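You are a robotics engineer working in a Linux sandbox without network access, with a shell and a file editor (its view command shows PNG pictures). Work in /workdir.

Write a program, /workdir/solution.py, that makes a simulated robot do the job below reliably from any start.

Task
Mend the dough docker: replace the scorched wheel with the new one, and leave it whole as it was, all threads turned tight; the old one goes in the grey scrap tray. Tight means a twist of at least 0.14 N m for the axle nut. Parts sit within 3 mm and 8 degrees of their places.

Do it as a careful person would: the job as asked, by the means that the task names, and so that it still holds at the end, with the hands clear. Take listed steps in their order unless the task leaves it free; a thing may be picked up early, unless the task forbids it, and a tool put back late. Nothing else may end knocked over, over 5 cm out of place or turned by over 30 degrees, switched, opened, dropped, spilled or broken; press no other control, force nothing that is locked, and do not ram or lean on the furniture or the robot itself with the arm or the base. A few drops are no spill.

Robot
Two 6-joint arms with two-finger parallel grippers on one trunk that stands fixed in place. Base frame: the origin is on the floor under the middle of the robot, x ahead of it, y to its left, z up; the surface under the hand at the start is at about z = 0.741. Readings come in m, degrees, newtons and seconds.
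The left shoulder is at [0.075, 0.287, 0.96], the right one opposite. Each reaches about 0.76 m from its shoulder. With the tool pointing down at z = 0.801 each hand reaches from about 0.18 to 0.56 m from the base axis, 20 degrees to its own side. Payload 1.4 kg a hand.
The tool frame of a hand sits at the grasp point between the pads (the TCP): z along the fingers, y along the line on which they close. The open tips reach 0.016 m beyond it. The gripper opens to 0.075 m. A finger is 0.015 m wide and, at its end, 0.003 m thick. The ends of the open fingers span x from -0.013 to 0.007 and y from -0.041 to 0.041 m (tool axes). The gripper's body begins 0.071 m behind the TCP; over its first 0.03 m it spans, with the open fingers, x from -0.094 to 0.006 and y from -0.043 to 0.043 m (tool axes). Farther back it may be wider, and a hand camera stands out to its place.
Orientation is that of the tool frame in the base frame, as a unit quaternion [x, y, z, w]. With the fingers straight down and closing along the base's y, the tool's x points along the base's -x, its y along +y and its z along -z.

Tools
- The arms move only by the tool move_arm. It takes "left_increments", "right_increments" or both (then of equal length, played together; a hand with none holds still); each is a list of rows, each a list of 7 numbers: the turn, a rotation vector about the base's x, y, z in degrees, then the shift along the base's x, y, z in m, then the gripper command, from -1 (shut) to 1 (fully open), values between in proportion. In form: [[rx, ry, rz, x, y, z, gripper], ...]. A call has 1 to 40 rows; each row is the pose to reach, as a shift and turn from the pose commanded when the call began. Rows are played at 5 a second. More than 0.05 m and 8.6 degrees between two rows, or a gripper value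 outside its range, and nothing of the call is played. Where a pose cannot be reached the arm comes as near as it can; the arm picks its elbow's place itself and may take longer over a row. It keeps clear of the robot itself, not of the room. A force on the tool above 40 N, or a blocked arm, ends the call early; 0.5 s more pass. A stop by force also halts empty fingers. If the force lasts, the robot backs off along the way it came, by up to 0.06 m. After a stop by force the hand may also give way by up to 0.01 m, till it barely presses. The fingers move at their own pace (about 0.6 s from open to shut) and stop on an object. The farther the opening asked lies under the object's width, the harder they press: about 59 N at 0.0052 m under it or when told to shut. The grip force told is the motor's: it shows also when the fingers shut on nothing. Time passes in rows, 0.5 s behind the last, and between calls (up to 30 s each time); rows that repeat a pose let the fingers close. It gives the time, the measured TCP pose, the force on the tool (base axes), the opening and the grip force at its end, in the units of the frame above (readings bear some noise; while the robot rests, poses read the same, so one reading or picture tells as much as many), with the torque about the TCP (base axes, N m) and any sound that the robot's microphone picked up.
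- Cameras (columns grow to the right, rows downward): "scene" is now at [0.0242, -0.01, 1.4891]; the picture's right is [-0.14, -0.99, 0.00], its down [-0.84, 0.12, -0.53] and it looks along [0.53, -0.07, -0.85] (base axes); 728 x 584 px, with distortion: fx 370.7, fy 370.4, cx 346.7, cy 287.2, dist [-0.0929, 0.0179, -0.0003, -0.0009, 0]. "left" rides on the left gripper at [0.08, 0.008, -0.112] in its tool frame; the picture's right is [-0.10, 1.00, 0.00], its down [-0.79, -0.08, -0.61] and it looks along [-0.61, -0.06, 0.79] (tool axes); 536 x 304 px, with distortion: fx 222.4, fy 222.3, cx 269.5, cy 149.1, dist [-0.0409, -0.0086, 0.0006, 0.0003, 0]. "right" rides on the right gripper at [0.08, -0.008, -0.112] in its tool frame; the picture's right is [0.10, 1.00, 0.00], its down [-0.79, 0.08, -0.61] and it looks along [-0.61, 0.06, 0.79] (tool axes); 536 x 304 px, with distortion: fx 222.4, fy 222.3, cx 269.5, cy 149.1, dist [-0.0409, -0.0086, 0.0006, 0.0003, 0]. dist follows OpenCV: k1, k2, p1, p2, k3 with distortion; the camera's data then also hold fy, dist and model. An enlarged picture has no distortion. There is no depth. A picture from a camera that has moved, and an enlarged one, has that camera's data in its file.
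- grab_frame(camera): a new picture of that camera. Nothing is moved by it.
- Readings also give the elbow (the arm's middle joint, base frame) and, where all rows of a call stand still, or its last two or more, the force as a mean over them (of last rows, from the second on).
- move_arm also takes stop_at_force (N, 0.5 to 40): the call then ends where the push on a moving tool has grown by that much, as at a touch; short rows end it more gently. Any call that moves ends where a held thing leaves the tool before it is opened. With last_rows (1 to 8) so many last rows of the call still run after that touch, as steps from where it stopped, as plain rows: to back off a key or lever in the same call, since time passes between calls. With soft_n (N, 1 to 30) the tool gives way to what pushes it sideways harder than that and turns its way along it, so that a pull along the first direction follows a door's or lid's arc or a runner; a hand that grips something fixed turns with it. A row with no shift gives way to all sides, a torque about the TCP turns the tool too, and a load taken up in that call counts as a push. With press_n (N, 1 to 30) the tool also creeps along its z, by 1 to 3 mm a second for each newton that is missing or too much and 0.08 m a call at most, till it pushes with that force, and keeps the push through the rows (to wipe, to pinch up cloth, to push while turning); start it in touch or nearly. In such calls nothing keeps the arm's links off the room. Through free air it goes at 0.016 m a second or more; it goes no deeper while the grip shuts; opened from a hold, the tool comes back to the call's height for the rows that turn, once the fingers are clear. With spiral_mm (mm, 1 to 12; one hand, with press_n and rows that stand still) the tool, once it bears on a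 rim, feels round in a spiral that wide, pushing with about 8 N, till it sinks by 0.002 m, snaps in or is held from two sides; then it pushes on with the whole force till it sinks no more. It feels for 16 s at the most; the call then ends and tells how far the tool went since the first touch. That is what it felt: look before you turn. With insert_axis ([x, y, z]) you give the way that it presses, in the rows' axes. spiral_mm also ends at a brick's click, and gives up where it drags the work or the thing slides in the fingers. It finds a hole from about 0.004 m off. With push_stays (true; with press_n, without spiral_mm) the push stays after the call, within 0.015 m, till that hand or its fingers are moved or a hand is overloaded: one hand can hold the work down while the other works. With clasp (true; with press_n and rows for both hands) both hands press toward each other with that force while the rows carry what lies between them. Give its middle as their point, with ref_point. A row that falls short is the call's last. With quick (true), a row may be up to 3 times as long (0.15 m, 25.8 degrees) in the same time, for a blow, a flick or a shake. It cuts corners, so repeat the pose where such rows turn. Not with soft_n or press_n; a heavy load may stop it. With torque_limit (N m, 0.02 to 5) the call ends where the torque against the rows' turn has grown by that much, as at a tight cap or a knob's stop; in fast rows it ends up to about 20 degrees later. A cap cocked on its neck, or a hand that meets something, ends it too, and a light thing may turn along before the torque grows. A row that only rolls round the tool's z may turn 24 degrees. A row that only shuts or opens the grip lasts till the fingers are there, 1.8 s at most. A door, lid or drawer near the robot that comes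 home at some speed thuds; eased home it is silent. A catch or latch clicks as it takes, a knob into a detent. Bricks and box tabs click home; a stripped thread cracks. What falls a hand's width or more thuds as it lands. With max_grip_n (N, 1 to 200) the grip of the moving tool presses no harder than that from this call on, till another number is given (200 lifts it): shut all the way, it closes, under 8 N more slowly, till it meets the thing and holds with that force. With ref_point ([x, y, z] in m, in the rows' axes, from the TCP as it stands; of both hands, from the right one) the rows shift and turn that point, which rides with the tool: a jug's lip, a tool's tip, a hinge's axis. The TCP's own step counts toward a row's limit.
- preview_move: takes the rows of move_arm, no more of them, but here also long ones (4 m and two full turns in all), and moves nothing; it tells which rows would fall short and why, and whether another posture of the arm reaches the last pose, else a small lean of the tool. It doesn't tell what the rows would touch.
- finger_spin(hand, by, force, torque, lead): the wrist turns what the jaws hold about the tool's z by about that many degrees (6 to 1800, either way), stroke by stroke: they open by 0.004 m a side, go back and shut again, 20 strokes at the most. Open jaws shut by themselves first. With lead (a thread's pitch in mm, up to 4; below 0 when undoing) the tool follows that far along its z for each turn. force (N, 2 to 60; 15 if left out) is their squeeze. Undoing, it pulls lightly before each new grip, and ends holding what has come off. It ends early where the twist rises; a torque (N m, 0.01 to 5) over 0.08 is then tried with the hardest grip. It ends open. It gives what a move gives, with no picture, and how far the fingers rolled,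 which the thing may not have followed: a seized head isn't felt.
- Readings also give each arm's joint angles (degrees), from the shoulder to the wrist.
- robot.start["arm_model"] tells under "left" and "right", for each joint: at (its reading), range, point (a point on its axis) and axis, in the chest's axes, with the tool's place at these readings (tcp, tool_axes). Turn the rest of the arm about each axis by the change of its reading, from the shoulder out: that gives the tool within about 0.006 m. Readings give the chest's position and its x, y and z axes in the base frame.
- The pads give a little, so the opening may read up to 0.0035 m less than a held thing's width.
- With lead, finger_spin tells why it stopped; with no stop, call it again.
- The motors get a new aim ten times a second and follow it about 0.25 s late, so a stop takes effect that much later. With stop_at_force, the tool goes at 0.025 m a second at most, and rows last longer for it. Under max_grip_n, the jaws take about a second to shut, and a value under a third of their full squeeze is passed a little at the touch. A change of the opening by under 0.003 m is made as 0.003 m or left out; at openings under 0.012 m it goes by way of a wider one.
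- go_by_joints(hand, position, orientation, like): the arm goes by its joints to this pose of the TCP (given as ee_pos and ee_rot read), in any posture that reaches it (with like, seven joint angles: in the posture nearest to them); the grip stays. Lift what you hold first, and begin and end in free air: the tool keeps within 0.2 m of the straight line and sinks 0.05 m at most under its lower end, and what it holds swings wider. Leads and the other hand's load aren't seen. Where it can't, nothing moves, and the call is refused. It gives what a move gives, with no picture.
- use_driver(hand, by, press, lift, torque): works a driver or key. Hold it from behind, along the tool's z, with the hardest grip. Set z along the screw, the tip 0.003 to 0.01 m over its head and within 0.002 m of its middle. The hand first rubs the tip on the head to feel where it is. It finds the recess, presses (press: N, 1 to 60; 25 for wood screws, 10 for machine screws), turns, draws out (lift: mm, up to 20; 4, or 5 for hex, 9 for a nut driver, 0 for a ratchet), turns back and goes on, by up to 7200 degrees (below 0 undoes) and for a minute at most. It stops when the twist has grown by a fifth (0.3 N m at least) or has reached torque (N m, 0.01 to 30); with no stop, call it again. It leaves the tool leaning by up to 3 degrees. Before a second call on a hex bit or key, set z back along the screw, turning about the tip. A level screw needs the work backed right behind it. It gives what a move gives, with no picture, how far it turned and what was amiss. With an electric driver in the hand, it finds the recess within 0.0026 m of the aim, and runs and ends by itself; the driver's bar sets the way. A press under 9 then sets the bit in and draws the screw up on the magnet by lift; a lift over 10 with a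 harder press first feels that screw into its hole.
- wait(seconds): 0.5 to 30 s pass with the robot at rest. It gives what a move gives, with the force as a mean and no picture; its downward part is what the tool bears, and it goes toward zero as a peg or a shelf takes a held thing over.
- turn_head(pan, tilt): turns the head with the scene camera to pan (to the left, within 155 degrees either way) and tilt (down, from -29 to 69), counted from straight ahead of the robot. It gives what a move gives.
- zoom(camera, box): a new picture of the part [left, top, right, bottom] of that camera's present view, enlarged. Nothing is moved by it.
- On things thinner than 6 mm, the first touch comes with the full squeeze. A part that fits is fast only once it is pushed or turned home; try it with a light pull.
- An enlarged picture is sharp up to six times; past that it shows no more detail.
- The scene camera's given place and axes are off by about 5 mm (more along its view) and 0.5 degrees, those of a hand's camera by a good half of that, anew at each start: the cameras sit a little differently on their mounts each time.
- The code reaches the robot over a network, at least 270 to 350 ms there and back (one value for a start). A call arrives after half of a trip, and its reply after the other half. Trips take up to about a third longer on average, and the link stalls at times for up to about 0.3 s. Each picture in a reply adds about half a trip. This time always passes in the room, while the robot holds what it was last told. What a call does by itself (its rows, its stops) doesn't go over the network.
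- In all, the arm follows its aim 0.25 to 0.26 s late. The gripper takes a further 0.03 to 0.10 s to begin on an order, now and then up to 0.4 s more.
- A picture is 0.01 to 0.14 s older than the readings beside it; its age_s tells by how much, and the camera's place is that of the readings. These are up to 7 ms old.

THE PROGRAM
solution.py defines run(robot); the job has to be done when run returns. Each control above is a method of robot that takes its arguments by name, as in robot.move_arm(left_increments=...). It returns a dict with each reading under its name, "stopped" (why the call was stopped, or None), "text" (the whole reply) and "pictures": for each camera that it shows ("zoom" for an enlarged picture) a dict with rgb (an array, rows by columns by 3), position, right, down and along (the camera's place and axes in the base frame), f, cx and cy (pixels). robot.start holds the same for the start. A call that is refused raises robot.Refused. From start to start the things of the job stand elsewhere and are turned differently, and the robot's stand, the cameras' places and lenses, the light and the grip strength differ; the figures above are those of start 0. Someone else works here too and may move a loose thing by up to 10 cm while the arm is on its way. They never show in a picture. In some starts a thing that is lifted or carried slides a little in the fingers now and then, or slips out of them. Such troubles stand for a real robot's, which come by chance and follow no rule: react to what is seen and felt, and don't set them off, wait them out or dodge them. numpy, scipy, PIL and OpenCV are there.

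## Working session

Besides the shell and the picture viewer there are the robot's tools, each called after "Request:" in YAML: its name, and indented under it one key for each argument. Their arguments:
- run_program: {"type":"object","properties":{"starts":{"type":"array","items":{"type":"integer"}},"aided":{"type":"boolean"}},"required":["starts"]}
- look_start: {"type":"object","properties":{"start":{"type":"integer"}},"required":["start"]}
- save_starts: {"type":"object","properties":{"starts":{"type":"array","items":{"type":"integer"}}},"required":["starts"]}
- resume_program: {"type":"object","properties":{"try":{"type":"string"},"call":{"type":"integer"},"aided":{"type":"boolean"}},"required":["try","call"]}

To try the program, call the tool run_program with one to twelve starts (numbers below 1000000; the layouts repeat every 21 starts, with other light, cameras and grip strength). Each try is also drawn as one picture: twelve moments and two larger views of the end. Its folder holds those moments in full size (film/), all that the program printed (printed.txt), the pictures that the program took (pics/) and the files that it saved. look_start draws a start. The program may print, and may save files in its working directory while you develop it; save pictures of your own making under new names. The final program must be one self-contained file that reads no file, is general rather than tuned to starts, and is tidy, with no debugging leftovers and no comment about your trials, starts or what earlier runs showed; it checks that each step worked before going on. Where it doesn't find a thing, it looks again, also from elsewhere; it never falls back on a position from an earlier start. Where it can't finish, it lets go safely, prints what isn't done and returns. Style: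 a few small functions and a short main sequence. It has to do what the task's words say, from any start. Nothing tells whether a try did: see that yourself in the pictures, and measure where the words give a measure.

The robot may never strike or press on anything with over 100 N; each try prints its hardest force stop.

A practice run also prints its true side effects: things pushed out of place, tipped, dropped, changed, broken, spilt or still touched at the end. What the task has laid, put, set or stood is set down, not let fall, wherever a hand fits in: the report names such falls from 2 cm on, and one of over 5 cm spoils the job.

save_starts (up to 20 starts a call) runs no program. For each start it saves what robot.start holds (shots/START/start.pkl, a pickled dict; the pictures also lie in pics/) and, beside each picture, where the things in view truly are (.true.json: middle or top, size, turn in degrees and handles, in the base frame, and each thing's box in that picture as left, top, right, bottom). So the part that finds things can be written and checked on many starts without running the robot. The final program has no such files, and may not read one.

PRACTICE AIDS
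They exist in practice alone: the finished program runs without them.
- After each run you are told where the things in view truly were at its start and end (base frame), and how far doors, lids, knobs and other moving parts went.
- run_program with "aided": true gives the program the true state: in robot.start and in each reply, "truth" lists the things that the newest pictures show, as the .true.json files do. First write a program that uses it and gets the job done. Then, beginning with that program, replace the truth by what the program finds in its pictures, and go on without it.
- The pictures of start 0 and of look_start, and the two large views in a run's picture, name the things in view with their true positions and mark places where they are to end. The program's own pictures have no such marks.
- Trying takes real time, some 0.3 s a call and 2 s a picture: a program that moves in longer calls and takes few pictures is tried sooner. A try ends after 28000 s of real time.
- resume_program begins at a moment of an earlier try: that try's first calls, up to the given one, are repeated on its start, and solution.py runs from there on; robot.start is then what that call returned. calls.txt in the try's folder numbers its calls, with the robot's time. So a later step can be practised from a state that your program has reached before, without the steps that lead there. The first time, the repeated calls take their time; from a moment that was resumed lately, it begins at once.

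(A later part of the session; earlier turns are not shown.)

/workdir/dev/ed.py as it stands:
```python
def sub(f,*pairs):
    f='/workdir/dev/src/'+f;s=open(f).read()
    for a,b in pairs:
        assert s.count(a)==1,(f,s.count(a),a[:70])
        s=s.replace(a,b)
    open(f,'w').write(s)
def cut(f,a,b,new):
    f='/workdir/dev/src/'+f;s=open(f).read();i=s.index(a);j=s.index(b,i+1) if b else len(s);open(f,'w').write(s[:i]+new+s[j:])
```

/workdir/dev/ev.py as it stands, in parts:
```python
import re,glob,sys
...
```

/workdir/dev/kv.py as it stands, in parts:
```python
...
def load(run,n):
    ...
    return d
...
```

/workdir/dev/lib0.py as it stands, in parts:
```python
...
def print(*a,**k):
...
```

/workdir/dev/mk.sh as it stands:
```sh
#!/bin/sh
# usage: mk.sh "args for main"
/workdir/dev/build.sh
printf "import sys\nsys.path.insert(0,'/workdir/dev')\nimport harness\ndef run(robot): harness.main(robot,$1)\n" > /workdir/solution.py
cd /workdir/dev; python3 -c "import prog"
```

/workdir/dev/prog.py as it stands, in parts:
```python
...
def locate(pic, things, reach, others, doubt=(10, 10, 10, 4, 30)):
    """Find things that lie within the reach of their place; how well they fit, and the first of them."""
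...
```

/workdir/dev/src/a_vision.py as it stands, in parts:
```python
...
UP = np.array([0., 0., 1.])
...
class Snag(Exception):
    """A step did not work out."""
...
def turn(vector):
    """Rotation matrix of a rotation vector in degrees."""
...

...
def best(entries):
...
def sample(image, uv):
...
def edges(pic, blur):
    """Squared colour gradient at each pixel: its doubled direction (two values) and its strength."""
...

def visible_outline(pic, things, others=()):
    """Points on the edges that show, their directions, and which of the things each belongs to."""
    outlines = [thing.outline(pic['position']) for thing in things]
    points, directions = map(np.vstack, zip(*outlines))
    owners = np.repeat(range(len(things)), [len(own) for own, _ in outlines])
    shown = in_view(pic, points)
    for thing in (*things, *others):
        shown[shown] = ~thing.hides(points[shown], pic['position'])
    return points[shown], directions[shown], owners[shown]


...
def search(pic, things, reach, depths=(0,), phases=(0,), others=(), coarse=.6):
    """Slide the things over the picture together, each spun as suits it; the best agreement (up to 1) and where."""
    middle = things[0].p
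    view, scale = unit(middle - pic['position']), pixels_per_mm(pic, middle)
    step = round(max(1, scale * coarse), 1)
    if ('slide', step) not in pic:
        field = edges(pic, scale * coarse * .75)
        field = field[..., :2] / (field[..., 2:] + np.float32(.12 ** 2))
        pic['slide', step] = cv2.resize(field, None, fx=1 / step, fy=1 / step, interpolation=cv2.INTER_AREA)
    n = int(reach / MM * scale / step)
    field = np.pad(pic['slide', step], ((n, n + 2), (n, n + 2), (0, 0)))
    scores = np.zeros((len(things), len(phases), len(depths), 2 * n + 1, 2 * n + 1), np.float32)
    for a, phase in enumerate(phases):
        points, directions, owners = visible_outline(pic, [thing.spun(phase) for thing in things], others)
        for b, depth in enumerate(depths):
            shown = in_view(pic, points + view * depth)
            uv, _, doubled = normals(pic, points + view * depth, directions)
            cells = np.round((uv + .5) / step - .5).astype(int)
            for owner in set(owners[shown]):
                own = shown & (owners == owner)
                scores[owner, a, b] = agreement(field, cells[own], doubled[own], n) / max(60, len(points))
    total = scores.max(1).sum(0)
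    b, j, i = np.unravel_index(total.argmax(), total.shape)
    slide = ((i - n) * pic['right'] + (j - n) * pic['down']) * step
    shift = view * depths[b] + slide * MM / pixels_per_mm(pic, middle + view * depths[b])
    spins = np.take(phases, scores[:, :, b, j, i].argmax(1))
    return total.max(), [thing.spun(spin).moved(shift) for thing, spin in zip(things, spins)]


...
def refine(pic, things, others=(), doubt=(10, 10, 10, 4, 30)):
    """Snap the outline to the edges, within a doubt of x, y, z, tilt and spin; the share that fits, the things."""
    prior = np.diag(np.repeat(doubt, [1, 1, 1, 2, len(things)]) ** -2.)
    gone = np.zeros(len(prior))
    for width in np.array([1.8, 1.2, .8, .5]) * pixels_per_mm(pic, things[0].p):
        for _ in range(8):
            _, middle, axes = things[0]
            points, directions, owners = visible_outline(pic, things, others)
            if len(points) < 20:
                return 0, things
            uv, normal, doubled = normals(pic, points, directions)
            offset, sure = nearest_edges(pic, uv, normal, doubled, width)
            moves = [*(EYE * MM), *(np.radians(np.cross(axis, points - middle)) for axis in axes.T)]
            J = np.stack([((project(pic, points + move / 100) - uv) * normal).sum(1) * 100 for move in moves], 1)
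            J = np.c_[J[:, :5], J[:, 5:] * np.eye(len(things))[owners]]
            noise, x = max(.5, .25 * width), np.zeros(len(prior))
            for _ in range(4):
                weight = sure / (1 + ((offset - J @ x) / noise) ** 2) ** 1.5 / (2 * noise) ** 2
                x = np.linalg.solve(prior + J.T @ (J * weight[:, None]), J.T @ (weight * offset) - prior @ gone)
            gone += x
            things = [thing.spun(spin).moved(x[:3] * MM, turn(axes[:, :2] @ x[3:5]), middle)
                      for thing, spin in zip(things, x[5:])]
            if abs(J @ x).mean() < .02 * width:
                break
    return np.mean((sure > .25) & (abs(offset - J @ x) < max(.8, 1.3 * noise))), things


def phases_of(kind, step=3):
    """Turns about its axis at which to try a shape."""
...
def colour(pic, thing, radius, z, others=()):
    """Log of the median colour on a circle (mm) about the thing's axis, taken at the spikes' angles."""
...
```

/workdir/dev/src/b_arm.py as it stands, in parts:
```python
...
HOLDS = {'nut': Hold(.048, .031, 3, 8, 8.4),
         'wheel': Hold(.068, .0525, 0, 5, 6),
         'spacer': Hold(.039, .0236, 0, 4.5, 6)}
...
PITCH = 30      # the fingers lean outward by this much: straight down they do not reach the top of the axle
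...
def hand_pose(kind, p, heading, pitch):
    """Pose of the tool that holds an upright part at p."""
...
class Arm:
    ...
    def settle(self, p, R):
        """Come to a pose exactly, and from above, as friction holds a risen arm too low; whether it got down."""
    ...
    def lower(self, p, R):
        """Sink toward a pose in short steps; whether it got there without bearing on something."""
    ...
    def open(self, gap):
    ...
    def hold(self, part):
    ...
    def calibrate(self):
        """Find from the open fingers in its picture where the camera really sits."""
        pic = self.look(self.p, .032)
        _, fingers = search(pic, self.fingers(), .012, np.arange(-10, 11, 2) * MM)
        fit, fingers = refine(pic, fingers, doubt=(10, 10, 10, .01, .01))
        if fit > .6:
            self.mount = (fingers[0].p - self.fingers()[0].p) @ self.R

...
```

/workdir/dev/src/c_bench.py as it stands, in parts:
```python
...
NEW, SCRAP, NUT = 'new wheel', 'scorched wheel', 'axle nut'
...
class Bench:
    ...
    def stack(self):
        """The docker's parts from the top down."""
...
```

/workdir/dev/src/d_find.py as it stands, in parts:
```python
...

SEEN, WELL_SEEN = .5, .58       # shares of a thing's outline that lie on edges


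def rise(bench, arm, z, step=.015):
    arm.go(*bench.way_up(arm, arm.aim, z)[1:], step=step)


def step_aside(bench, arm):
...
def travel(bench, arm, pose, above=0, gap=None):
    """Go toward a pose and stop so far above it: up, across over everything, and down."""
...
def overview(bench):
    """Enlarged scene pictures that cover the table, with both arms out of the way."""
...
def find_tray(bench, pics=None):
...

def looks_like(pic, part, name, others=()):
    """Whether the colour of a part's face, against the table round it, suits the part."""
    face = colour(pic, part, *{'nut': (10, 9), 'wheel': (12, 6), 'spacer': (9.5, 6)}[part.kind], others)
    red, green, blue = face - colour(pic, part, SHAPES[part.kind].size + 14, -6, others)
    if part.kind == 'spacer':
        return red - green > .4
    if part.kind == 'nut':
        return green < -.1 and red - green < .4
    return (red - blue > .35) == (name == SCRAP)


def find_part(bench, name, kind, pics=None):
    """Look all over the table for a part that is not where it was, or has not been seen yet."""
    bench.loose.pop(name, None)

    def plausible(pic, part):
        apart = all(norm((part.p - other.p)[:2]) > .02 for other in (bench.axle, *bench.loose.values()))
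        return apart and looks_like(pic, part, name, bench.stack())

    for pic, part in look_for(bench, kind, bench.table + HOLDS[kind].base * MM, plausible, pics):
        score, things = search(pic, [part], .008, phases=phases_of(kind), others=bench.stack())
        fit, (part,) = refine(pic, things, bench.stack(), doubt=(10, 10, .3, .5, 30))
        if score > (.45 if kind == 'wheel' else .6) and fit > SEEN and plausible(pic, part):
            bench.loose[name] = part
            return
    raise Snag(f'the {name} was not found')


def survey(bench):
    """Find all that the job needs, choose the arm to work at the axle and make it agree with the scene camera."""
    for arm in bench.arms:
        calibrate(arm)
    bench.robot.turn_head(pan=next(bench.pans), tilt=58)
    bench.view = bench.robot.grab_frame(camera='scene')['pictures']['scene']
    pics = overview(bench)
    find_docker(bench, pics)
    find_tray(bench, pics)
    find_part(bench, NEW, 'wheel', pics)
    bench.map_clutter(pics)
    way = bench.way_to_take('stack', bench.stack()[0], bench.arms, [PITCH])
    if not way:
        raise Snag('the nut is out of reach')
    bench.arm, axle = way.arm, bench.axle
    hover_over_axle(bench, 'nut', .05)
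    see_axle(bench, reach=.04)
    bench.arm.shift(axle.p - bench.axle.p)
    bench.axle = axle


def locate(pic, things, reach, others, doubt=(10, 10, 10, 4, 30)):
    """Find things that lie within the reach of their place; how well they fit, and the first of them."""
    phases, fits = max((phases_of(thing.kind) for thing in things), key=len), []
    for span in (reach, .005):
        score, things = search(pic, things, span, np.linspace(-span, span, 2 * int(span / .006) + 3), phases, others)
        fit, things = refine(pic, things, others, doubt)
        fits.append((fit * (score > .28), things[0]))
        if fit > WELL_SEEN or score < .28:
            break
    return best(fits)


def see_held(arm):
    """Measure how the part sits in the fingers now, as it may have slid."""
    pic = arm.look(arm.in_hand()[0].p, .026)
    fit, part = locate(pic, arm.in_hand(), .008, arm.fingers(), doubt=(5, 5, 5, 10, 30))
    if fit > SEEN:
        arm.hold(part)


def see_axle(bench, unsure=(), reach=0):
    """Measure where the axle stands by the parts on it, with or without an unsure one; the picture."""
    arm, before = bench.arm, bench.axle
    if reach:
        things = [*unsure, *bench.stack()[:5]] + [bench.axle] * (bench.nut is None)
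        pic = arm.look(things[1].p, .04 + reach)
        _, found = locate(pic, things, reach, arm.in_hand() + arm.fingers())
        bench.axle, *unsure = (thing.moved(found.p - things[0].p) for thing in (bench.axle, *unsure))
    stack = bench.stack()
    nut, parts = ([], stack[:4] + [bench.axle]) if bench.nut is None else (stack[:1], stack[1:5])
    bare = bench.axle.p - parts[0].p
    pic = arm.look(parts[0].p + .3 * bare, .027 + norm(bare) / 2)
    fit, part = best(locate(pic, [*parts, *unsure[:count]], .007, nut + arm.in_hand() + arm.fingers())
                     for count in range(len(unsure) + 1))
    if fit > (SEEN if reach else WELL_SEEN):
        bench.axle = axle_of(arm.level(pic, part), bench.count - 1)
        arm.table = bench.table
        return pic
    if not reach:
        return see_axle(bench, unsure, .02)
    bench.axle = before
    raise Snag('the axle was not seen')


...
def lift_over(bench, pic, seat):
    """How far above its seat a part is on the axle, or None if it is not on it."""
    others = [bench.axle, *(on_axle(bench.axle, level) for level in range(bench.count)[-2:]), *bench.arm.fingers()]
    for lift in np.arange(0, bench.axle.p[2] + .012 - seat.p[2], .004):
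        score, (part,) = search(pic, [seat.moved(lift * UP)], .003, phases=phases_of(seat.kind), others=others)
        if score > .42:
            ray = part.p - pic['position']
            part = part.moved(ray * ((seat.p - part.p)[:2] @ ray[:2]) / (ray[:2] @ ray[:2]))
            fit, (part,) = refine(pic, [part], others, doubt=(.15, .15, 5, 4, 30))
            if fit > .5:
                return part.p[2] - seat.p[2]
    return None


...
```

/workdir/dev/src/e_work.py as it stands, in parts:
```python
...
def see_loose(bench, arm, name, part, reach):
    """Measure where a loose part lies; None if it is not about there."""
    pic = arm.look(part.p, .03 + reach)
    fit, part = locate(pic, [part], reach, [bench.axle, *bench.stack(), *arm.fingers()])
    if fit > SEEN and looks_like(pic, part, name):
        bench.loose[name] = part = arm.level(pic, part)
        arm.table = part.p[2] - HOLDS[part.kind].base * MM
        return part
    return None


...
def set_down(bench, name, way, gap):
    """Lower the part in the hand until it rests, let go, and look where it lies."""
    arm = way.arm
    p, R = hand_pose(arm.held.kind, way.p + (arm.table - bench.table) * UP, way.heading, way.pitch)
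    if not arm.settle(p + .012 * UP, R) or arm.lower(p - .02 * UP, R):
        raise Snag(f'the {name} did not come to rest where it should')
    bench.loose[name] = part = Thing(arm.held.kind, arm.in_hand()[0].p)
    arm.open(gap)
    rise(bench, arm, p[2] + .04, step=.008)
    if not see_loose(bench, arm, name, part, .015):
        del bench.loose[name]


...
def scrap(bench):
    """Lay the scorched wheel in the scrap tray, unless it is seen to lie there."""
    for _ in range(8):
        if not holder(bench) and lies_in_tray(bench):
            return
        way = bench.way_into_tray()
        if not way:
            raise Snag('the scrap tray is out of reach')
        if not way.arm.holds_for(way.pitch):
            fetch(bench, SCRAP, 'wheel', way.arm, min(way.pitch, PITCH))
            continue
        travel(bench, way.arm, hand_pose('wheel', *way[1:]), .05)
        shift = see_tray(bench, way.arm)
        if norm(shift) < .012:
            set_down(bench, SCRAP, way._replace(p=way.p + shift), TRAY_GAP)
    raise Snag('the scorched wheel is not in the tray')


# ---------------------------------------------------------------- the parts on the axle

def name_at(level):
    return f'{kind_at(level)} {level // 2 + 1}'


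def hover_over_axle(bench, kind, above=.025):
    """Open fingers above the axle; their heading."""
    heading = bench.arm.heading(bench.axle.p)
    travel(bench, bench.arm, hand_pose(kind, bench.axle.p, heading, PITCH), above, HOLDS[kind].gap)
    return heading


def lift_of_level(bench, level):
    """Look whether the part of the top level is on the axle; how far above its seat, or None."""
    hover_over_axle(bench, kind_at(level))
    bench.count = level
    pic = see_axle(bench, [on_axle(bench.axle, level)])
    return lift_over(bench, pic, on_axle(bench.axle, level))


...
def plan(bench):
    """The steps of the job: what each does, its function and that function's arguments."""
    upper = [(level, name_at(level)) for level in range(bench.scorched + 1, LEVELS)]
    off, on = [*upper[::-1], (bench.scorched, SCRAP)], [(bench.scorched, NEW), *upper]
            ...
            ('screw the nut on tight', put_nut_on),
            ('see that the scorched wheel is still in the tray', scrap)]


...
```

View /tmp/m.png

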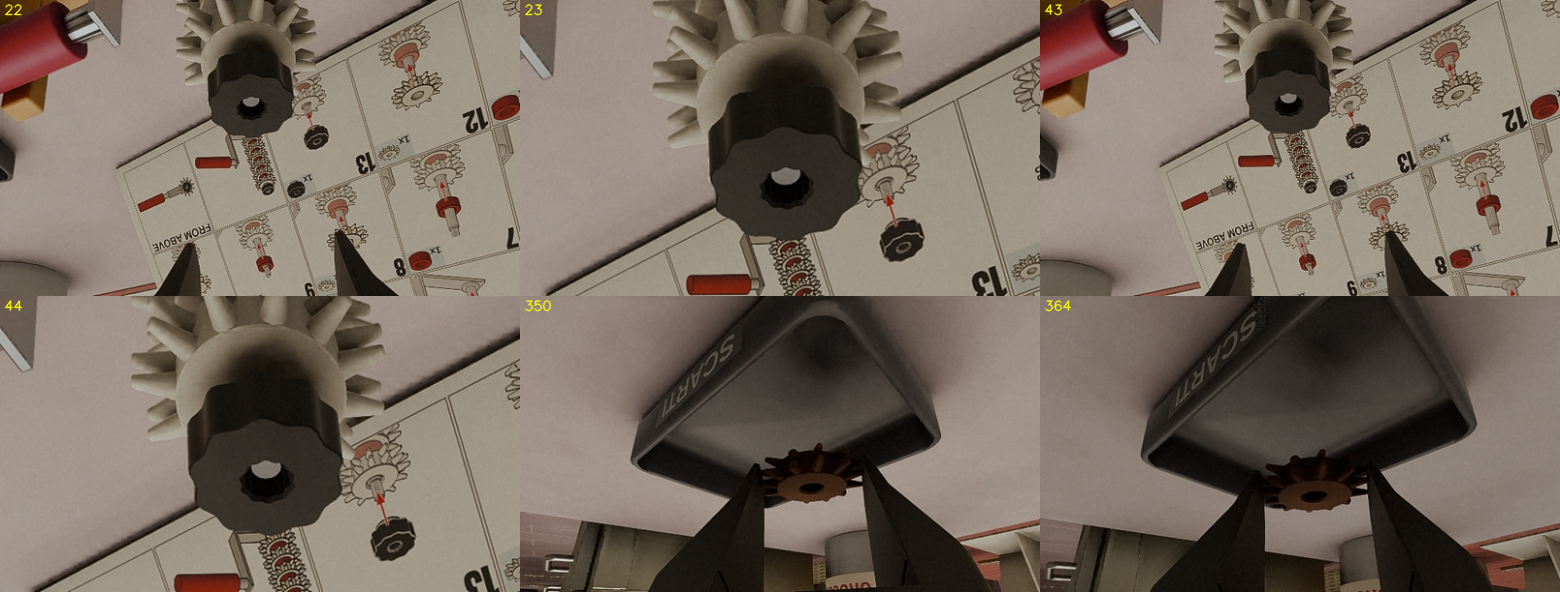

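```bash
cd /workdir/dev; cp -r src src_027; cat > /tmp/e.py <<'E'
import sys;sys.path.insert(0,'/workdir/dev')
from ed import *
sub('a_vision.py',
 ("""def visible_outline(""","""def edge_directions(field):
    \"\"\"The doubled directions alone, of length 1 except where the edges are faint.\"\"\"
    return field[..., :2] / (field[..., 2:] + np.float32(.12 ** 2))


def visible_outline("""),
 ("""        field = edges(pic, scale * coarse * .75)
        field = field[..., :2] / (field[..., 2:] + np.float32(.12 ** 2))
""","""        field = edge_directions(edges(pic, scale * coarse * .75))
"""),
 ("tilt and spin; the share that fits, the things.","tilt and spin; its agreement, and the things."),
 ("    return np.mean((sure > .25) & (abs(offset - J @ x) < max(.8, 1.3 * noise))), things",
  "    return (edge_directions(sample(edges(pic, width / 2), uv[None])) * doubled).sum() / max(60, len(uv)), things"))
cut('d_find.py',"SEEN, WELL_SEEN","\n\n\ndef rise","SEEN = {'stack': .46, 'wheel': .47, 'spacer': .6, 'nut': .58}     # least agreement of an outline with the edges")
cut('d_find.py',"def looks_like","def find_part",'''def looks_like(pic, part, name, others=()):
    """Wheels differ only in colour: the scorched one is browner than what it lies on."""
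    red, _, blue = colour(pic, part, 12, 6, others) - colour(pic, part, 42, -6, others)
    return part.kind != 'wheel' or (red - blue > .22) == (name == SCRAP)


''')
sub('d_find.py',
 ("""        score, things = search(pic, [part], .008, phases=phases_of(kind), others=bench.stack())""","""        _, things = search(pic, [part], .008, phases=phases_of(kind), others=bench.stack())"""),
 ("if score > (.45 if kind == 'wheel' else .6) and fit > SEEN and plausible(pic, part):","if fit > SEEN[kind] and plausible(pic, part):"),
 ("""        fits.append((fit * (score > .28), things[0]))
        if fit > WELL_SEEN or score < .28:
""","""        fits.append((fit, things[0]))
        if fit > .62 or score < .2:
"""),
 ("""    if fit > SEEN:
        arm.hold(part)""","""    if fit > SEEN[part.kind]:
        arm.hold(part)"""),
 ("if fit > (SEEN if reach else WELL_SEEN):","if fit > SEEN['stack'] + (0 if reach else .1):"),
 ("hover_over_axle(bench, 'nut', .05)","hover_over_axle(bench, 'nut', back=.03)"),
 ("""    for lift in np.arange(0, bench.axle.p[2]""","""    fits = [(SEEN[seat.kind], None)]
    for lift in np.arange(0, bench.axle.p[2]"""),
 ("        if score > .42:\n            ray","        if score > .38:\n            ray"),
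 ("""            if fit > .5:
                return part.p[2] - seat.p[2]
    return None
""","""            fits.append((fit, part.p[2] - seat.p[2]))
    return best(fits)[1]
"""))
sub('e_work.py',
 ("if fit > SEEN and looks_like","if fit > SEEN[part.kind] and looks_like"),
 ("""    if not arm.settle(p + .012 * UP, R) or arm.lower(p - .02 * UP, R):
""","""    arm.settle(p + .012 * UP, R)
    if arm.lower(p - .02 * UP, R) or arm.p[2] > p[2] + .015:
"""),
 ("""    pics = overview(bench)
    find_tray(bench, pics)
    find_part(bench, SCRAP, 'wheel', pics)
""","""    if SCRAP not in bench.loose:
        pics = overview(bench)
        find_tray(bench, pics)
        find_part(bench, SCRAP, 'wheel', pics)
"""),
 ("""    raise Snag('the scorched wheel is not in the tray')
""","""    raise Snag('the scorched wheel is not in the tray')


def check_scrap(bench):
    bench.loose.pop(SCRAP, None)
    scrap(bench)
"""),
 ("still in the tray', scrap)","still in the tray', check_scrap)"))
cut('e_work.py',"def hover_over_axle","def lift_of_level",'''def hover_over_axle(bench, kind, back=0):
    """Open fingers above the axle, or so much farther up and back; their heading."""
    heading = bench.arm.heading(bench.axle.p)
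    p = bench.axle.p + turn(UP * heading) @ [-back, 0, back]
    travel(bench, bench.arm, hand_pose(kind, p, heading, PITCH), .025, HOLDS[kind].gap)
    return heading


''')
E
python3 /tmp/e.py && ./mk.sh "cap=400"; python3 - <<'E'
import pickle,numpy as np
rows=pickle.load(open('/tmp/rows.pkl','rb'))
print(sorted((round(float(r[8]),2),round(float(r[5]),2),r[0][9:],r[1]) for r in rows if r[4]=='finger')[:8])
print(sorted((round(float(r[8]),2),round(float(r[5]),2),r[0][9:],r[1]) for r in rows if r[3]=='find_part' and r[4]=='wheel' and .3<r[8]<.62))
E
```

```text
[(0.87, 0.88, '21', 20), (0.87, 0.91, '21', 2), (0.87, 0.91, '21', 2), (0.88, 0.83, '33', 4), (0.9, 0.59, '22', 4), (0.9, 0.82, '36', 4), (0.91, 0.8, '24', 4), (0.91, 0.87, '21', 4)]
[(0.33, 0.22, '22', 245), (0.36, 0.33, '22', 472), (0.37, 0.32, '6', 282), (0.42, 0.22, '33', 332), (0.43, 0.62, '22', 274), (0.45, 0.34, '22', 519), (0.46, 0.27, '22', 483), (0.48, 0.35, '22', 510), (0.49, 0.28, '22', 492), (0.51, 0.29, '22', 501), (0.51, 0.57, '10', 14), (0.56, 0.56, '22', 264)]
```

```bash
cd /workdir/dev; python3 - <<'E'
from ed import *
sub('b_arm.py',("if fit > .6:","if fit > .7:"))
E
./mk.sh "cap=400"; cat > t22.py <<'E'
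from kv import *
p=load('026_start21',21);t=p['notes'][0];print(locate(p,t['start'],.007,t['others']))
t=p['notes'][1];p.update(t['cam']);print(refine(p,t['start'],t['others'])[0],looks_like(p,t['end'][0],NUT))
p=load('026_start21',315);t=p['notes'][0];print(refine(p,t['start'],t['others'])[0],looks_like(p,t['end'][0],SCRAP))
E
python3 t22.py
```

```text
(np.float64(0.6673908587457984), Thing(kind='wheel', p=array([0.5, 0.0, 0.9]), R=array([[ 0.9, -0.5,  0.0],
       [ 0.5,  0.9,  0.0],
       [-0.0, -0.0,  1.0]])))
0.8643529231770801 True
0.6779370878490534 True
```

Request:
run_program:
  starts: [50,61,46,44,59,41,43,45,48,51,53,57]
  aided: true

```text
start 50: the program ran to its end; ended at 1226 s after 673 calls; force stops 0; side effects: none; picture: runs/028_start50/film.png
truly, at the start (base frame, m): spiked wheel middle [0.442, 0.272, 0.773], turned -82.0 degrees; spacer middle [0.442, 0.272, 0.785], turned -82.0 degrees; spiked wheel middle [0.442, 0.272, 0.797], turned -82.0 degrees; spacer middle [0.442, 0.272, 0.809], turned -82.0 degrees; spiked wheel middle [0.442, 0.272, 0.821], turned -82.0 degrees; spacer middle [0.442, 0.272, 0.833], turned -82.0 degrees; new wheel middle [0.342, 0.093, 0.753], turned -69.0 degrees; spacer middle [0.442, 0.272, 0.856], turned -82.0 degrees; spiked wheel middle [0.442, 0.272, 0.868], turned -82.0 degrees; spacer middle [0.442, 0.272, 0.88], turned -82.0 degrees; spiked wheel middle [0.442, 0.272, 0.892], turned -82.0 degrees; axle nut middle [0.442, 0.272, 0.91], turned -82.0 degrees; scorched wheel middle [0.442, 0.272, 0.845], turned -82.0 degrees; grey scrap tray top [0.561, -0.059, 0.751], turned -92.0 degrees; docker frame middle [0.455, 0.182, 0.837], turned -82.0 degrees; scrap tray middle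 [0.561, -0.059, 0.762], turned -92.0 degrees
truly, at the end (base frame, m): spiked wheel middle [0.442, 0.271, 0.773], turned -82.0 degrees; spiked wheel middle [0.442, 0.271, 0.797], turned -82.0 degrees; spiked wheel middle [0.442, 0.271, 0.821], turned -82.0 degrees; new wheel middle [0.442, 0.272, 0.845], turned -29.0 degrees; spacer middle [0.442, 0.271, 0.856], turned -83.0 degrees; spiked wheel middle [0.442, 0.271, 0.868], turned -78.0 degrees; spacer middle [0.442, 0.271, 0.88], turned -79.0 degrees; spiked wheel middle [0.442, 0.271, 0.892], turned -88.0 degrees; axle nut middle [0.442, 0.272, 0.91], turned -111.0 degrees; scorched wheel middle [0.55, -0.054, 0.757], turned -87.0 degrees; grey scrap tray top [0.562, -0.06, 0.751], turned -92.0 degrees; docker frame middle [0.455, 0.182, 0.837], turned -82.0 degrees
The docker is mended.

start 61: the program ran to its end; ended at 1301 s after 701 calls; force stops 0; side effects: none; picture: runs/028_start61/film.png
truly, at the start (base frame, m): spiked wheel middle [0.442, 0.251, 0.768], turned -82.0 degrees; spacer middle [0.442, 0.251, 0.78], turned -82.0 degrees; spiked wheel middle [0.442, 0.251, 0.792], turned -82.0 degrees; spacer middle [0.442, 0.251, 0.804], turned -82.0 degrees; spiked wheel middle [0.442, 0.251, 0.816], turned -82.0 degrees; spacer middle [0.442, 0.251, 0.828], turned -82.0 degrees; new wheel middle [0.263, 0.268, 0.748], turned 133.0 degrees; spacer middle [0.442, 0.251, 0.851], turned -82.0 degrees; spiked wheel middle [0.442, 0.251, 0.863], turned -82.0 degrees; spiked wheel middle [0.442, 0.251, 0.887], turned -82.0 degrees; axle nut middle [0.442, 0.251, 0.905], turned 20.0 degrees; scorched wheel middle [0.442, 0.251, 0.839], turned -82.0 degrees; grey scrap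 tray top [0.561, -0.075, 0.746], turned -79.0 degrees; scrap tray middle [0.561, -0.075, 0.757], turned -79.0 degrees; docker frame middle [0.454, 0.161, 0.832], turned -82.0 degrees
truly, at the end (base frame, m): spiked wheel middle [0.442, 0.25, 0.768], turned -83.0 degrees; spiked wheel middle [0.442, 0.25, 0.792], turned -83.0 degrees; spiked wheel middle [0.442, 0.25, 0.816], turned -83.0 degrees; new wheel middle [0.442, 0.25, 0.839], turned -170.0 degrees; spiked wheel middle [0.442, 0.25, 0.863], turned -80.0 degrees; spiked wheel middle [0.442, 0.25, 0.887], turned -81.0 degrees; axle nut middle [0.442, 0.25, 0.905], turned -172.0 degrees; scorched wheel middle [0.573, -0.071, 0.752], turned -140.0 degrees; grey scrap tray top [0.561, -0.075, 0.746], turned -79.0 degrees; docker frame middle [0.454, 0.16, 0.832], turned -83.0 degrees
The docker is mended.

start 46: the program ran to its end; ended at 1167 s after 622 calls; force stops 0; side effects: none; picture: runs/028_start46/film.png
truly, at the start (base frame, m): spiked wheel middle [0.476, 0.077, 0.762], turned -90.0 degrees; spiked wheel middle [0.476, 0.077, 0.786], turned -90.0 degrees; spiked wheel middle [0.476, 0.077, 0.809], turned -90.0 degrees; new wheel middle [0.445, 0.319, 0.742], turned 83.0 degrees; spiked wheel middle [0.476, 0.077, 0.857], turned -90.0 degrees; spiked wheel middle [0.476, 0.077, 0.881], turned -90.0 degrees; axle nut middle [0.476, 0.077, 0.9], turned 145.0 degrees; scorched wheel middle [0.476, 0.077, 0.833], turned -90.0 degrees; grey scrap tray top [0.407, -0.231, 0.74], turned -62.0 degrees; docker frame middle [0.476, -0.014, 0.826], turned -90.0 degrees; scrap tray middle [0.407, -0.231, 0.751], turned -62.0 degrees; docker leaflet middle [0.691, 0.116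, 0.869], turned -70.0 degrees
truly, at the end (base frame, m): spiked wheel middle [0.476, 0.076, 0.762], turned -88.0 degrees; spiked wheel middle [0.476, 0.076, 0.786], turned -88.0 degrees; spiked wheel middle [0.476, 0.076, 0.809], turned -88.0 degrees; new wheel middle [0.475, 0.077, 0.833], turned 44.0 degrees; spiked wheel middle [0.475, 0.077, 0.857], turned -101.0 degrees; spiked wheel middle [0.475, 0.076, 0.881], turned -88.0 degrees; axle nut middle [0.476, 0.076, 0.899], turned 124.0 degrees; scorched wheel middle [0.392, -0.205, 0.746], turned -121.0 degrees; grey scrap tray top [0.408, -0.232, 0.74], turned -62.0 degrees; scrap tray middle [0.408, -0.232, 0.751], turned -62.0 degrees
The docker is mended.

start 44: the program ran to its end; ended at 1226 s after 664 calls; force stops 0; side effects: none; picture: runs/028_start44/film.png
truly, at the start (base frame, m): spiked wheel middle [0.505, 0.076, 0.771], turned -100.0 degrees; spacer middle [0.505, 0.076, 0.783], turned -100.0 degrees; spiked wheel middle [0.505, 0.076, 0.795], turned -100.0 degrees; spacer middle [0.505, 0.076, 0.807], turned -100.0 degrees; spiked wheel middle [0.505, 0.076, 0.818], turned -100.0 degrees; spacer middle [0.505, 0.076, 0.83], turned -100.0 degrees; new wheel middle [0.452, 0.359, 0.751], turned -28.0 degrees; spacer middle [0.505, 0.076, 0.854], turned -100.0 degrees; spiked wheel middle [0.505, 0.076, 0.866], turned -100.0 degrees; spacer middle [0.505, 0.076, 0.878], turned -100.0 degrees; spiked wheel middle [0.505, 0.076, 0.89], turned -100.0 degrees; axle nut middle [0.505, 0.076, 0.91], turned -144.0 degrees; scorched wheel middle [0.505, 0.076, 0.842], turned -100.0 degrees; grey scrap tray top [0.477, -0.29, 0.749], turned -82.0 degrees; scrap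 tray middle [0.477, -0.29, 0.76], turned -82.0 degrees; docker frame middle [0.489, -0.013, 0.835], turned -100.0 degrees
truly, at the end (base frame, m): spiked wheel middle [0.505, 0.076, 0.771], turned -100.0 degrees; spiked wheel middle [0.505, 0.076, 0.795], turned -100.0 degrees; spiked wheel middle [0.505, 0.076, 0.818], turned -100.0 degrees; new wheel middle [0.505, 0.077, 0.842], turned -84.0 degrees; spiked wheel middle [0.505, 0.076, 0.866], turned -103.0 degrees; spiked wheel middle [0.505, 0.076, 0.89], turned -104.0 degrees; axle nut middle [0.505, 0.076, 0.908], turned 26.0 degrees; scorched wheel middle [0.472, -0.297, 0.755], turned -176.0 degrees; grey scrap tray top [0.478, -0.292, 0.749], turned -82.0 degrees; scrap tray middle [0.478, -0.292, 0.76], turned -82.0 degrees
The docker is mended.

start 59: the program ran to its end; ended at 1699 s after 896 calls; force stops 0; side effects: dk nut is still touched; picture: runs/028_start59/film.png
truly, at the start (base frame, m): spiked wheel middle [0.539, 0.232, 0.769], turned -78.0 degrees; spacer middle [0.539, 0.232, 0.781], turned -78.0 degrees; spiked wheel middle [0.539, 0.232, 0.793], turned -78.0 degrees; spacer middle [0.539, 0.232, 0.805], turned -78.0 degrees; spiked wheel middle [0.539, 0.232, 0.817], turned -78.0 degrees; spacer middle [0.539, 0.232, 0.829], turned -78.0 degrees; new wheel middle [0.438, 0.44, 0.749], turned 44.0 degrees; spacer middle [0.539, 0.232, 0.853], turned -78.0 degrees; spiked wheel middle [0.539, 0.232, 0.865], turned -78.0 degrees; spacer middle [0.539, 0.232, 0.877], turned -78.0 degrees; spiked wheel middle [0.539, 0.232, 0.889], turned -78.0 degrees; axle nut middle [0.539, 0.232, 0.907], turned 107.0 degrees; scorched wheel middle [0.539, 0.232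, 0.841], turned -78.0 degrees; grey scrap tray top [0.708, 0.074, 0.747], turned -81.0 degrees; docker frame middle [0.558, 0.143, 0.833], turned -78.0 degrees
truly, at the end (base frame, m): spiked wheel middle [0.539, 0.231, 0.769], turned -78.0 degrees; spiked wheel middle [0.539, 0.231, 0.793], turned -78.0 degrees; spiked wheel middle [0.54, 0.231, 0.817], turned -78.0 degrees; new wheel middle [0.539, 0.231, 0.841], turned -4.0 degrees; spiked wheel middle [0.54, 0.231, 0.865], turned -79.0 degrees; spacer middle [0.54, 0.232, 0.877], turned -97.0 degrees; spiked wheel middle [0.54, 0.232, 0.889], turned -102.0 degrees; axle nut middle [0.54, 0.231, 0.906], turned -101.0 degrees; scorched wheel middle [0.7, 0.089, 0.753], turned -112.0 degrees; grey scrap tray top [0.703, 0.073, 0.747], turned -81.0 degrees; docker frame middle [0.558, 0.142, 0.833], turned -79.0 degrees; scrap tray middle [0.703, 0.073, 0.758], turned -81.0 degrees; docker leaflet middle [0.732, 0.455, 0.876], turned -82.0 degrees

start 41: the program ran to its end; ended at 1278 s after 694 calls; force stops 0; side effects: none; picture: runs/028_start41/film.png
truly, at the start (base frame, m): spiked wheel middle [0.501, 0.124, 0.765], turned -87.0 degrees; spacer middle [0.501, 0.124, 0.777], turned -87.0 degrees; spiked wheel middle [0.501, 0.124, 0.789], turned -87.0 degrees; spacer middle [0.501, 0.124, 0.801], turned -87.0 degrees; spiked wheel middle [0.501, 0.124, 0.813], turned -87.0 degrees; spacer middle [0.501, 0.124, 0.825], turned -87.0 degrees; new wheel middle [0.578, 0.206, 0.745], turned -145.0 degrees; spacer middle [0.501, 0.124, 0.848], turned -87.0 degrees; spiked wheel middle [0.501, 0.124, 0.86], turned -87.0 degrees; spacer middle [0.501, 0.124, 0.872], turned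 -87.0 degrees; spiked wheel middle [0.501, 0.124, 0.884], turned -87.0 degrees; axle nut middle [0.501, 0.124, 0.902], turned -87.0 degrees; scorched wheel middle [0.501, 0.124, 0.837], turned -87.0 degrees; grey scrap tray top [0.659, -0.122, 0.743], turned -105.0 degrees; scrap tray middle [0.659, -0.122, 0.754], turned -105.0 degrees; docker frame middle [0.506, 0.033, 0.829], turned -87.0 degrees
truly, at the end (base frame, m): spiked wheel middle [0.501, 0.124, 0.765], turned -87.0 degrees; spiked wheel middle [0.501, 0.124, 0.789], turned -87.0 degrees; spiked wheel middle [0.501, 0.124, 0.813], turned -87.0 degrees; new wheel middle [0.501, 0.124, 0.837], turned 176.0 degrees; spiked wheel middle [0.501, 0.123, 0.86], turned -88.0 degrees; spiked wheel middle [0.501, 0.124, 0.884], turned -97.0 degrees; axle nut middle [0.501, 0.124, 0.902], turned 61.0 degrees; scorched wheel middle [0.678, -0.122, 0.749], turned -161.0 degrees; grey scrap tray top [0.659, -0.122, 0.743], turned -105.0 degrees
The docker is mended.

start 43: the program ran to its end; ended at 1282 s after 696 calls; force stops 0; side effects: none; picture: runs/028_start43/film.png
truly, at the start (base frame, m): spiked wheel middle [0.504, 0.026, 0.769], turned -103.0 degrees; spiked wheel middle [0.504, 0.026, 0.792], turned -103.0 degrees; spiked wheel middle [0.504, 0.026, 0.816], turned -103.0 degrees; new wheel middle [0.402, 0.107, 0.749], turned -163.0 degrees; spiked wheel middle [0.504, 0.026, 0.864], turned -103.0 degrees; spiked wheel middle [0.504, 0.026, 0.888], turned -103.0 degrees; axle nut middle [0.504, 0.026, 0.906], turned -103.0 degrees; scorched wheel middle [0.504, 0.026, 0.84], turned -103.0 degrees; grey scrap tray top [0.538, -0.324, 0.747], turned -119.0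 degrees; docker frame middle [0.484, -0.063, 0.833], turned -103.0 degrees
truly, at the end (base frame, m): spiked wheel middle [0.504, 0.025, 0.769], turned -103.0 degrees; spiked wheel middle [0.504, 0.025, 0.792], turned -103.0 degrees; spiked wheel middle [0.504, 0.025, 0.816], turned -103.0 degrees; new wheel middle [0.504, 0.026, 0.84], turned -171.0 degrees; spiked wheel middle [0.503, 0.026, 0.864], turned -105.0 degrees; spiked wheel middle [0.504, 0.026, 0.888], turned -125.0 degrees; axle nut middle [0.504, 0.025, 0.906], turned 65.0 degrees; scorched wheel middle [0.536, -0.322, 0.753], turned -178.0 degrees; grey scrap tray top [0.538, -0.322, 0.747], turned -120.0 degrees; scrap tray middle [0.538, -0.322, 0.758], turned -120.0 degrees
The docker is mended.

start 45: the program ran to its end; ended at 1673 s after 907 calls; force stops 0; side effects: dk nut is still touched; picture: runs/028_start45/film.png
truly, at the start (base frame, m): spiked wheel middle [0.503, 0.106, 0.759], turned -82.0 degrees; spiked wheel middle [0.503, 0.106, 0.783], turned -82.0 degrees; spiked wheel middle [0.503, 0.106, 0.806], turned -82.0 degrees; new wheel middle [0.36, 0.223, 0.739], turned 109.0 degrees; spiked wheel middle [0.503, 0.106, 0.854], turned -82.0 degrees; spiked wheel middle [0.503, 0.106, 0.878], turned -82.0 degrees; axle nut middle [0.503, 0.106, 0.898], turned 88.0 degrees; scorched wheel middle [0.503, 0.106, 0.83], turned -82.0 degrees; grey scrap tray top [0.432, -0.24, 0.737], turned -55.0 degrees; docker frame middle [0.515, 0.016, 0.823], turned -82.0 degrees; scrap tray middle [0.432, -0.24, 0.748], turned -55.0 degrees
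truly, at the end (base frame, m): spiked wheel middle [0.503, 0.106, 0.759], turned -84.0 degrees; spiked wheel middle [0.503, 0.106, 0.783], turned -84.0 degrees; spiked wheel middle [0.503, 0.106, 0.806], turned -84.0 degrees; new wheel middle [0.503, 0.105, 0.83], turned 100.0 degrees; spiked wheel middle [0.503, 0.105, 0.854], turned -86.0 degrees; spacer middle [0.503, 0.106, 0.866], turned -89.0 degrees; spiked wheel middle [0.503, 0.106, 0.878], turned -79.0 degrees; axle nut middle [0.503, 0.105, 0.896], turned -69.0 degrees; scorched wheel middle [0.432, -0.242, 0.743], turned -148.0 degrees; grey scrap tray top [0.434, -0.237, 0.737], turned -55.0 degrees; docker frame middle [0.515, 0.016, 0.823], turned -83.0 degrees; docker leaflet middle [0.832, 0.167, 0.866], turned -75.0 degrees; scrap tray middle [0.434, -0.237, 0.748], turned -55.0 degrees

start 48: the program ran to its end; ended at 1712 s after 877 calls; force stops 0; side effects: dk nut is still touched; picture: runs/028_start48/film.png
truly, at the start (base frame, m): spiked wheel middle [0.495, 0.125, 0.769], turned -92.0 degrees; spacer middle [0.495, 0.125, 0.781], turned -92.0 degrees; spiked wheel middle [0.495, 0.125, 0.793], turned -92.0 degrees; spacer middle [0.495, 0.125, 0.805], turned -92.0 degrees; spiked wheel middle [0.495, 0.125, 0.817], turned -92.0 degrees; spacer middle [0.495, 0.125, 0.828], turned -92.0 degrees; new wheel middle [0.394, 0.229, 0.749], turned -105.0 degrees; spacer middle [0.495, 0.125, 0.852], turned -92.0 degrees; spiked wheel middle [0.495, 0.125, 0.864], turned -92.0 degrees; spacer middle [0.495, 0.125, 0.876], turned -92.0 degrees; spiked wheel middle [0.495, 0.125, 0.888], turned -92.0 degrees; axle nut middle [0.495, 0.125, 0.907], turned -165.0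 degrees; scorched wheel middle [0.495, 0.125, 0.84], turned -92.0 degrees; grey scrap tray top [0.504, -0.209, 0.747], turned -96.0 degrees; scrap tray middle [0.504, -0.209, 0.758], turned -96.0 degrees; docker frame middle [0.491, 0.035, 0.833], turned -92.0 degrees
truly, at the end (base frame, m): spiked wheel middle [0.495, 0.125, 0.769], turned -93.0 degrees; spiked wheel middle [0.495, 0.125, 0.793], turned -93.0 degrees; spiked wheel middle [0.496, 0.125, 0.817], turned -93.0 degrees; new wheel middle [0.496, 0.124, 0.84], turned -114.0 degrees; spiked wheel middle [0.496, 0.125, 0.864], turned -93.0 degrees; spacer middle [0.496, 0.125, 0.876], turned -87.0 degrees; spiked wheel middle [0.495, 0.124, 0.888], turned -78.0 degrees; axle nut middle [0.496, 0.125, 0.906], turned 179.0 degrees; scorched wheel middle [0.514, -0.21, 0.753], turned -125.0 degrees; grey scrap tray top [0.505, -0.209, 0.747], turned -97.0 degrees; docker frame middle [0.492, 0.034, 0.833], turned -92.0 degrees; docker leaflet middle [0.733, 0.117, 0.876], turned -107.0 degrees; scrap tray middle [0.505, -0.209, 0.758], turned -97.0 degrees

start 51: the program ran to its end; ended at 1170 s after 633 calls; force stops 0; side effects: none; picture: runs/028_start51/film.png
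truly, at the start (base frame, m): spiked wheel middle [0.493, 0.117, 0.757], turned -84.0 degrees; spiked wheel middle [0.493, 0.117, 0.781], turned -84.0 degrees; spiked wheel middle [0.493, 0.117, 0.805], turned -84.0 degrees; new wheel middle [0.476, 0.375, 0.737], turned -143.0 degrees; spiked wheel middle [0.493, 0.117, 0.852], turned -84.0 degrees; spiked wheel middle [0.493, 0.117, 0.876], turned -84.0 degrees; axle nut middle [0.493, 0.117, 0.896], turned -22.0 degrees; scorched wheel middle [0.493, 0.117, 0.829], turned -84.0 degrees; grey scrap tray top [0.486, -0.209, 0.735], turned -109.0 degrees; docker frame middle [0.502, 0.027, 0.821], turned -84.0 degrees; scrap tray middle [0.486, -0.209, 0.746], turned -109.0 degrees
truly, at the end (base frame, m): spiked wheel middle [0.493, 0.117, 0.757], turned -85.0 degrees; spiked wheel middle [0.493, 0.117, 0.781], turned -85.0 degrees; spiked wheel middle [0.493, 0.117, 0.805], turned -85.0 degrees; new wheel middle [0.492, 0.117, 0.829], turned -176.0 degrees; spiked wheel middle [0.492, 0.117, 0.852], turned -85.0 degrees; spiked wheel middle [0.492, 0.117, 0.876], turned -83.0 degrees; axle nut middle [0.493, 0.117, 0.894], turned 128.0 degrees; scorched wheel middle [0.471, -0.206, 0.741], turned -107.0 degrees; grey scrap tray top [0.485, -0.209, 0.735], turned -109.0 degrees; scrap tray middle [0.485, -0.209, 0.746], turned -109.0 degrees
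The docker is mended.

start 53: the program ran to its end; ended at 1126 s after 624 calls; force stops 0; side effects: none; picture: runs/028_start53/film.png
truly, at the start (base frame, m): spiked wheel middle [0.537, 0.246, 0.77], turned -86.0 degrees; spacer middle [0.537, 0.246, 0.782], turned -86.0 degrees; spiked wheel middle [0.537, 0.246, 0.794], turned -86.0 degrees; spacer middle [0.537, 0.246, 0.806], turned -86.0 degrees; spiked wheel middle [0.537, 0.246, 0.818], turned -86.0 degrees; spacer middle [0.537, 0.246, 0.83], turned -86.0 degrees; new wheel middle [0.386, 0.367, 0.75], turned 162.0 degrees; spacer middle [0.537, 0.246, 0.853], turned -86.0 degrees; spiked wheel middle [0.537, 0.246, 0.865], turned -86.0 degrees; spacer middle [0.537, 0.246, 0.877], turned -86.0 degrees; spiked wheel middle [0.537, 0.246, 0.889], turned -86.0 degrees; axle nut middle [0.537, 0.246, 0.908], turned -127.0 degrees; scorched wheel middle [0.537, 0.246, 0.841], turned -86.0 degrees; grey scrap tray top [0.463, -0.106, 0.748], turned -94.0 degrees; scrap tray middle [0.463, -0.106, 0.759], turned -94.0 degrees; docker frame middle [0.543, 0.156, 0.834], turned -86.0 degrees
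truly, at the end (base frame, m): spiked wheel middle [0.537, 0.246, 0.77], turned -86.0 degrees; spiked wheel middle [0.537, 0.246, 0.794], turned -86.0 degrees; spiked wheel middle [0.537, 0.246, 0.818], turned -86.0 degrees; new wheel middle [0.536, 0.246, 0.841], turned 143.0 degrees; spiked wheel middle [0.536, 0.246, 0.865], turned -86.0 degrees; spiked wheel middle [0.536, 0.246, 0.889], turned -56.0 degrees; axle nut middle [0.537, 0.246, 0.907], turned 38.0 degrees; scorched wheel middle [0.477, -0.092, 0.754], turned -111.0 degrees; grey scrap tray top [0.463, -0.106, 0.748], turned -94.0 degrees
The docker is mended.

start 57: the program ran to its end; ended at 1207 s after 663 calls; force stops 1, the hardest at 42 N; side effects: none; picture: runs/028_start57/film.png
truly, at the start (base frame, m): spiked wheel middle [0.434, 0.311, 0.772], turned -77.0 degrees; spacer middle [0.434, 0.311, 0.784], turned -77.0 degrees; spiked wheel middle [0.434, 0.311, 0.796], turned -77.0 degrees; spacer middle [0.434, 0.311, 0.808], turned -77.0 degrees; spiked wheel middle [0.434, 0.311, 0.82], turned -77.0 degrees; new wheel middle [0.453, 0.432, 0.752], turned 103.0 degrees; spiked wheel middle [0.434, 0.311, 0.868], turned -77.0 degrees; spiked wheel middle [0.434, 0.311, 0.892], turned -77.0 degrees; axle nut middle [0.434, 0.311, 0.909], turned -77.0 degrees; scorched wheel middle [0.434, 0.311, 0.844], turned -77.0 degrees; grey scrap tray top [0.478, -0.001, 0.75], turned -73.0 degrees; docker frame middle [0.455, 0.223, 0.836], turned -77.0 degrees; scrap tray middle [0.478, -0.001, 0.761], turned -73.0 degrees
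truly, at the end (base frame, m): spiked wheel middle [0.434, 0.311, 0.772], turned -77.0 degrees; spiked wheel middle [0.434, 0.311, 0.796], turned -77.0 degrees; spiked wheel middle [0.434, 0.311, 0.82], turned -77.0 degrees; new wheel middle [0.435, 0.31, 0.844], turned 86.0 degrees; spiked wheel middle [0.435, 0.311, 0.868], turned -80.0 degrees; spiked wheel middle [0.435, 0.31, 0.892], turned -79.0 degrees; axle nut middle [0.435, 0.311, 0.909], turned 82.0 degrees; scorched wheel middle [0.476, 0.0, 0.756], turned -101.0 degrees; grey scrap tray top [0.479, -0.003, 0.75], turned -73.0 degrees; docker frame middle [0.455, 0.222, 0.836], turned -77.0 degrees; docker leaflet middle [0.655, 0.438, 0.879], turned -67.0 degrees
The docker is mended.
```

```bash
cd /workdir/dev; python3 ev.py 028; for r in ../runs/028_* ../runs/026_* ; do echo $(basename $r) $(awk '/^== 1 /{f=1} /^== 2 /{f=0;printf " || "} /put_nut_on/{f=1} f&&/^ +lift/{printf "%s ",$2} f&&/torque/{printf "T "}' $r/out.txt); done
```

```text
028_start41 end call 694 t1253 real 4181s cpu 139s 
  [6]#272 SLIP wheel -> scorched wheel 501 125 837 y-90 t0 #326 [7] the right arm was stopped on its way. 
  [7]#337 SLIP wheel -> scorched wheel 678 -122 749 y-161 t0
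028_start43 end call 696 t1256 real 4224s cpu 121s 
028_start44 end call 664 t1200 real 3906s cpu 140s 
028_start45 end call 908 t1672 real 6844s cpu 106s #782 [13] the nut did not take the thread. WATCHDOG
028_start46 end call 622 t1141 real 4063s cpu 113s 
028_start48 end call 878 t1712 real 6921s cpu 113s #749 [13] the nut did not take the thread. WATCHDOG
028_start50 end call 673 t1196 real 4473s cpu 122s #525 [13] the nut caught on the axle.
028_start51 end call 633 t1146 real 4188s cpu 108s 
  [1]#130 SLIP nut -> axle nut 493 118 902 y147 t0
028_start53 end call 624 t1100 real 4114s cpu 110s 
028_start57 end call 663 t1179 real 4255s cpu 122s #185 [2] the left arm was stopped on its way.
028_start59 end call 897 t1698 real 6836s cpu 101s #767 [13] the nut did not take the thread. WATCHDOG
028_start61 end call 701 t1274 real 4270s cpu 134s #248 [5] the fingers missed the spacer. #256 #294 [7] the left arm was stopped on its way. #308
028_start41 -0.16 1.34 2.57 3.78 4.91 6.09 7.24 7.35 || 6.94 5.74 4.81 3.57 2.42 1.33 T 0.19 0.22
028_start43 -0.11 1.78 2.64 3.96 5.22 6.42 7.65 7.77 || 7.57 6.46 5.24 4.08 2.82 1.56 0.41 T 0.36 0.3
028_start44 2.02 3.85 5.07 6.12 7.29 7.57 || 7.87 6.05 4.85 3.79 2.59 1.35 0.16 0.07
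028_start45 1.68 3.22 4.24 5.32 6.63 7.2 7.15 || 7.21 6.07 4.94 3.7 2.57 1.39 0.66 T 0.66 T 0.56 T 0.54 1.91 2.87 4.01 4.5 6.45 7.3 7.54 6.85 6.08 4.72 3.4 2.33 1.39 0.48
028_start46 0.5 2.15 3.32 4.48 5.9 6.9 7.45 7.42 || 7.51 6.33 5.17 4.04 2.85 1.78 T 0.35 0.31
028_start48 0.85 2.36 3.41 4.7 5.9 7.13 7.28 || 7.24 6.17 5.1 3.7 2.6 1.51 0.55 T 0.51 T 0.5 T 0.44 1.26 2.54 3.82 4.94 6.08 7.29 7.48 7.5 6.34 5.1 3.97 2.72 1.42 0.59 T 0.51
028_start50 -0.12 1.51 2.78 4.03 5.34 6.53 7.16 7.76 8.11 7.47 || 7.45 6.24 5.11 3.93 2.75 1.54 0.22 0.23
028_start51 1.23 2.6 3.84 5.07 6.19 7.13 7.2 7.23 7.21 || 7.51 6.27 5.05 3.78 2.53 1.42 0.24 0.19
028_start53 0.97 2.49 3.63 4.89 6.12 7.29 7.34 || 7.65 6.54 5.27 4.16 2.99 1.58 0.5 T 0.34 0.3
028_start57 -0.04 1.21 2.5 3.68 4.89 6.16 7.4 7.3 || 7.2 6.07 4.88 3.67 2.61 1.39 0.04 -0.1
028_start59 0.51 2.01 3.0 4.15 5.41 6.64 7.22 7.3 || 7.45 6.22 5.06 4.0 2.75 1.62 0.56 T 0.5 T 0.44 T 0.47 1.14 2.55 3.74 5.57 6.44 7.77 7.03 6.89 5.82 4.62 3.54 2.35 1.28 T 0.16
028_start61 0.46 1.92 3.09 4.29 5.5 6.68 7.31 7.79 7.7 || 7.48 6.19 4.98 3.79 2.55 1.2 0.01 -0.04
026_start19 0.34 1.62 3.06 4.24 5.38 6.65 7.29 7.61 7.48 || 7.35 6.22 5.29 4.08 2.88 1.6 T 0.59 T 0.44 T 0.35 0.38
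026_start21 1.1 2.5 3.7 5.03 6.18 7.4 7.55 || 7.59 6.44 5.16 3.96 2.74 1.51 0.19 0.12
```

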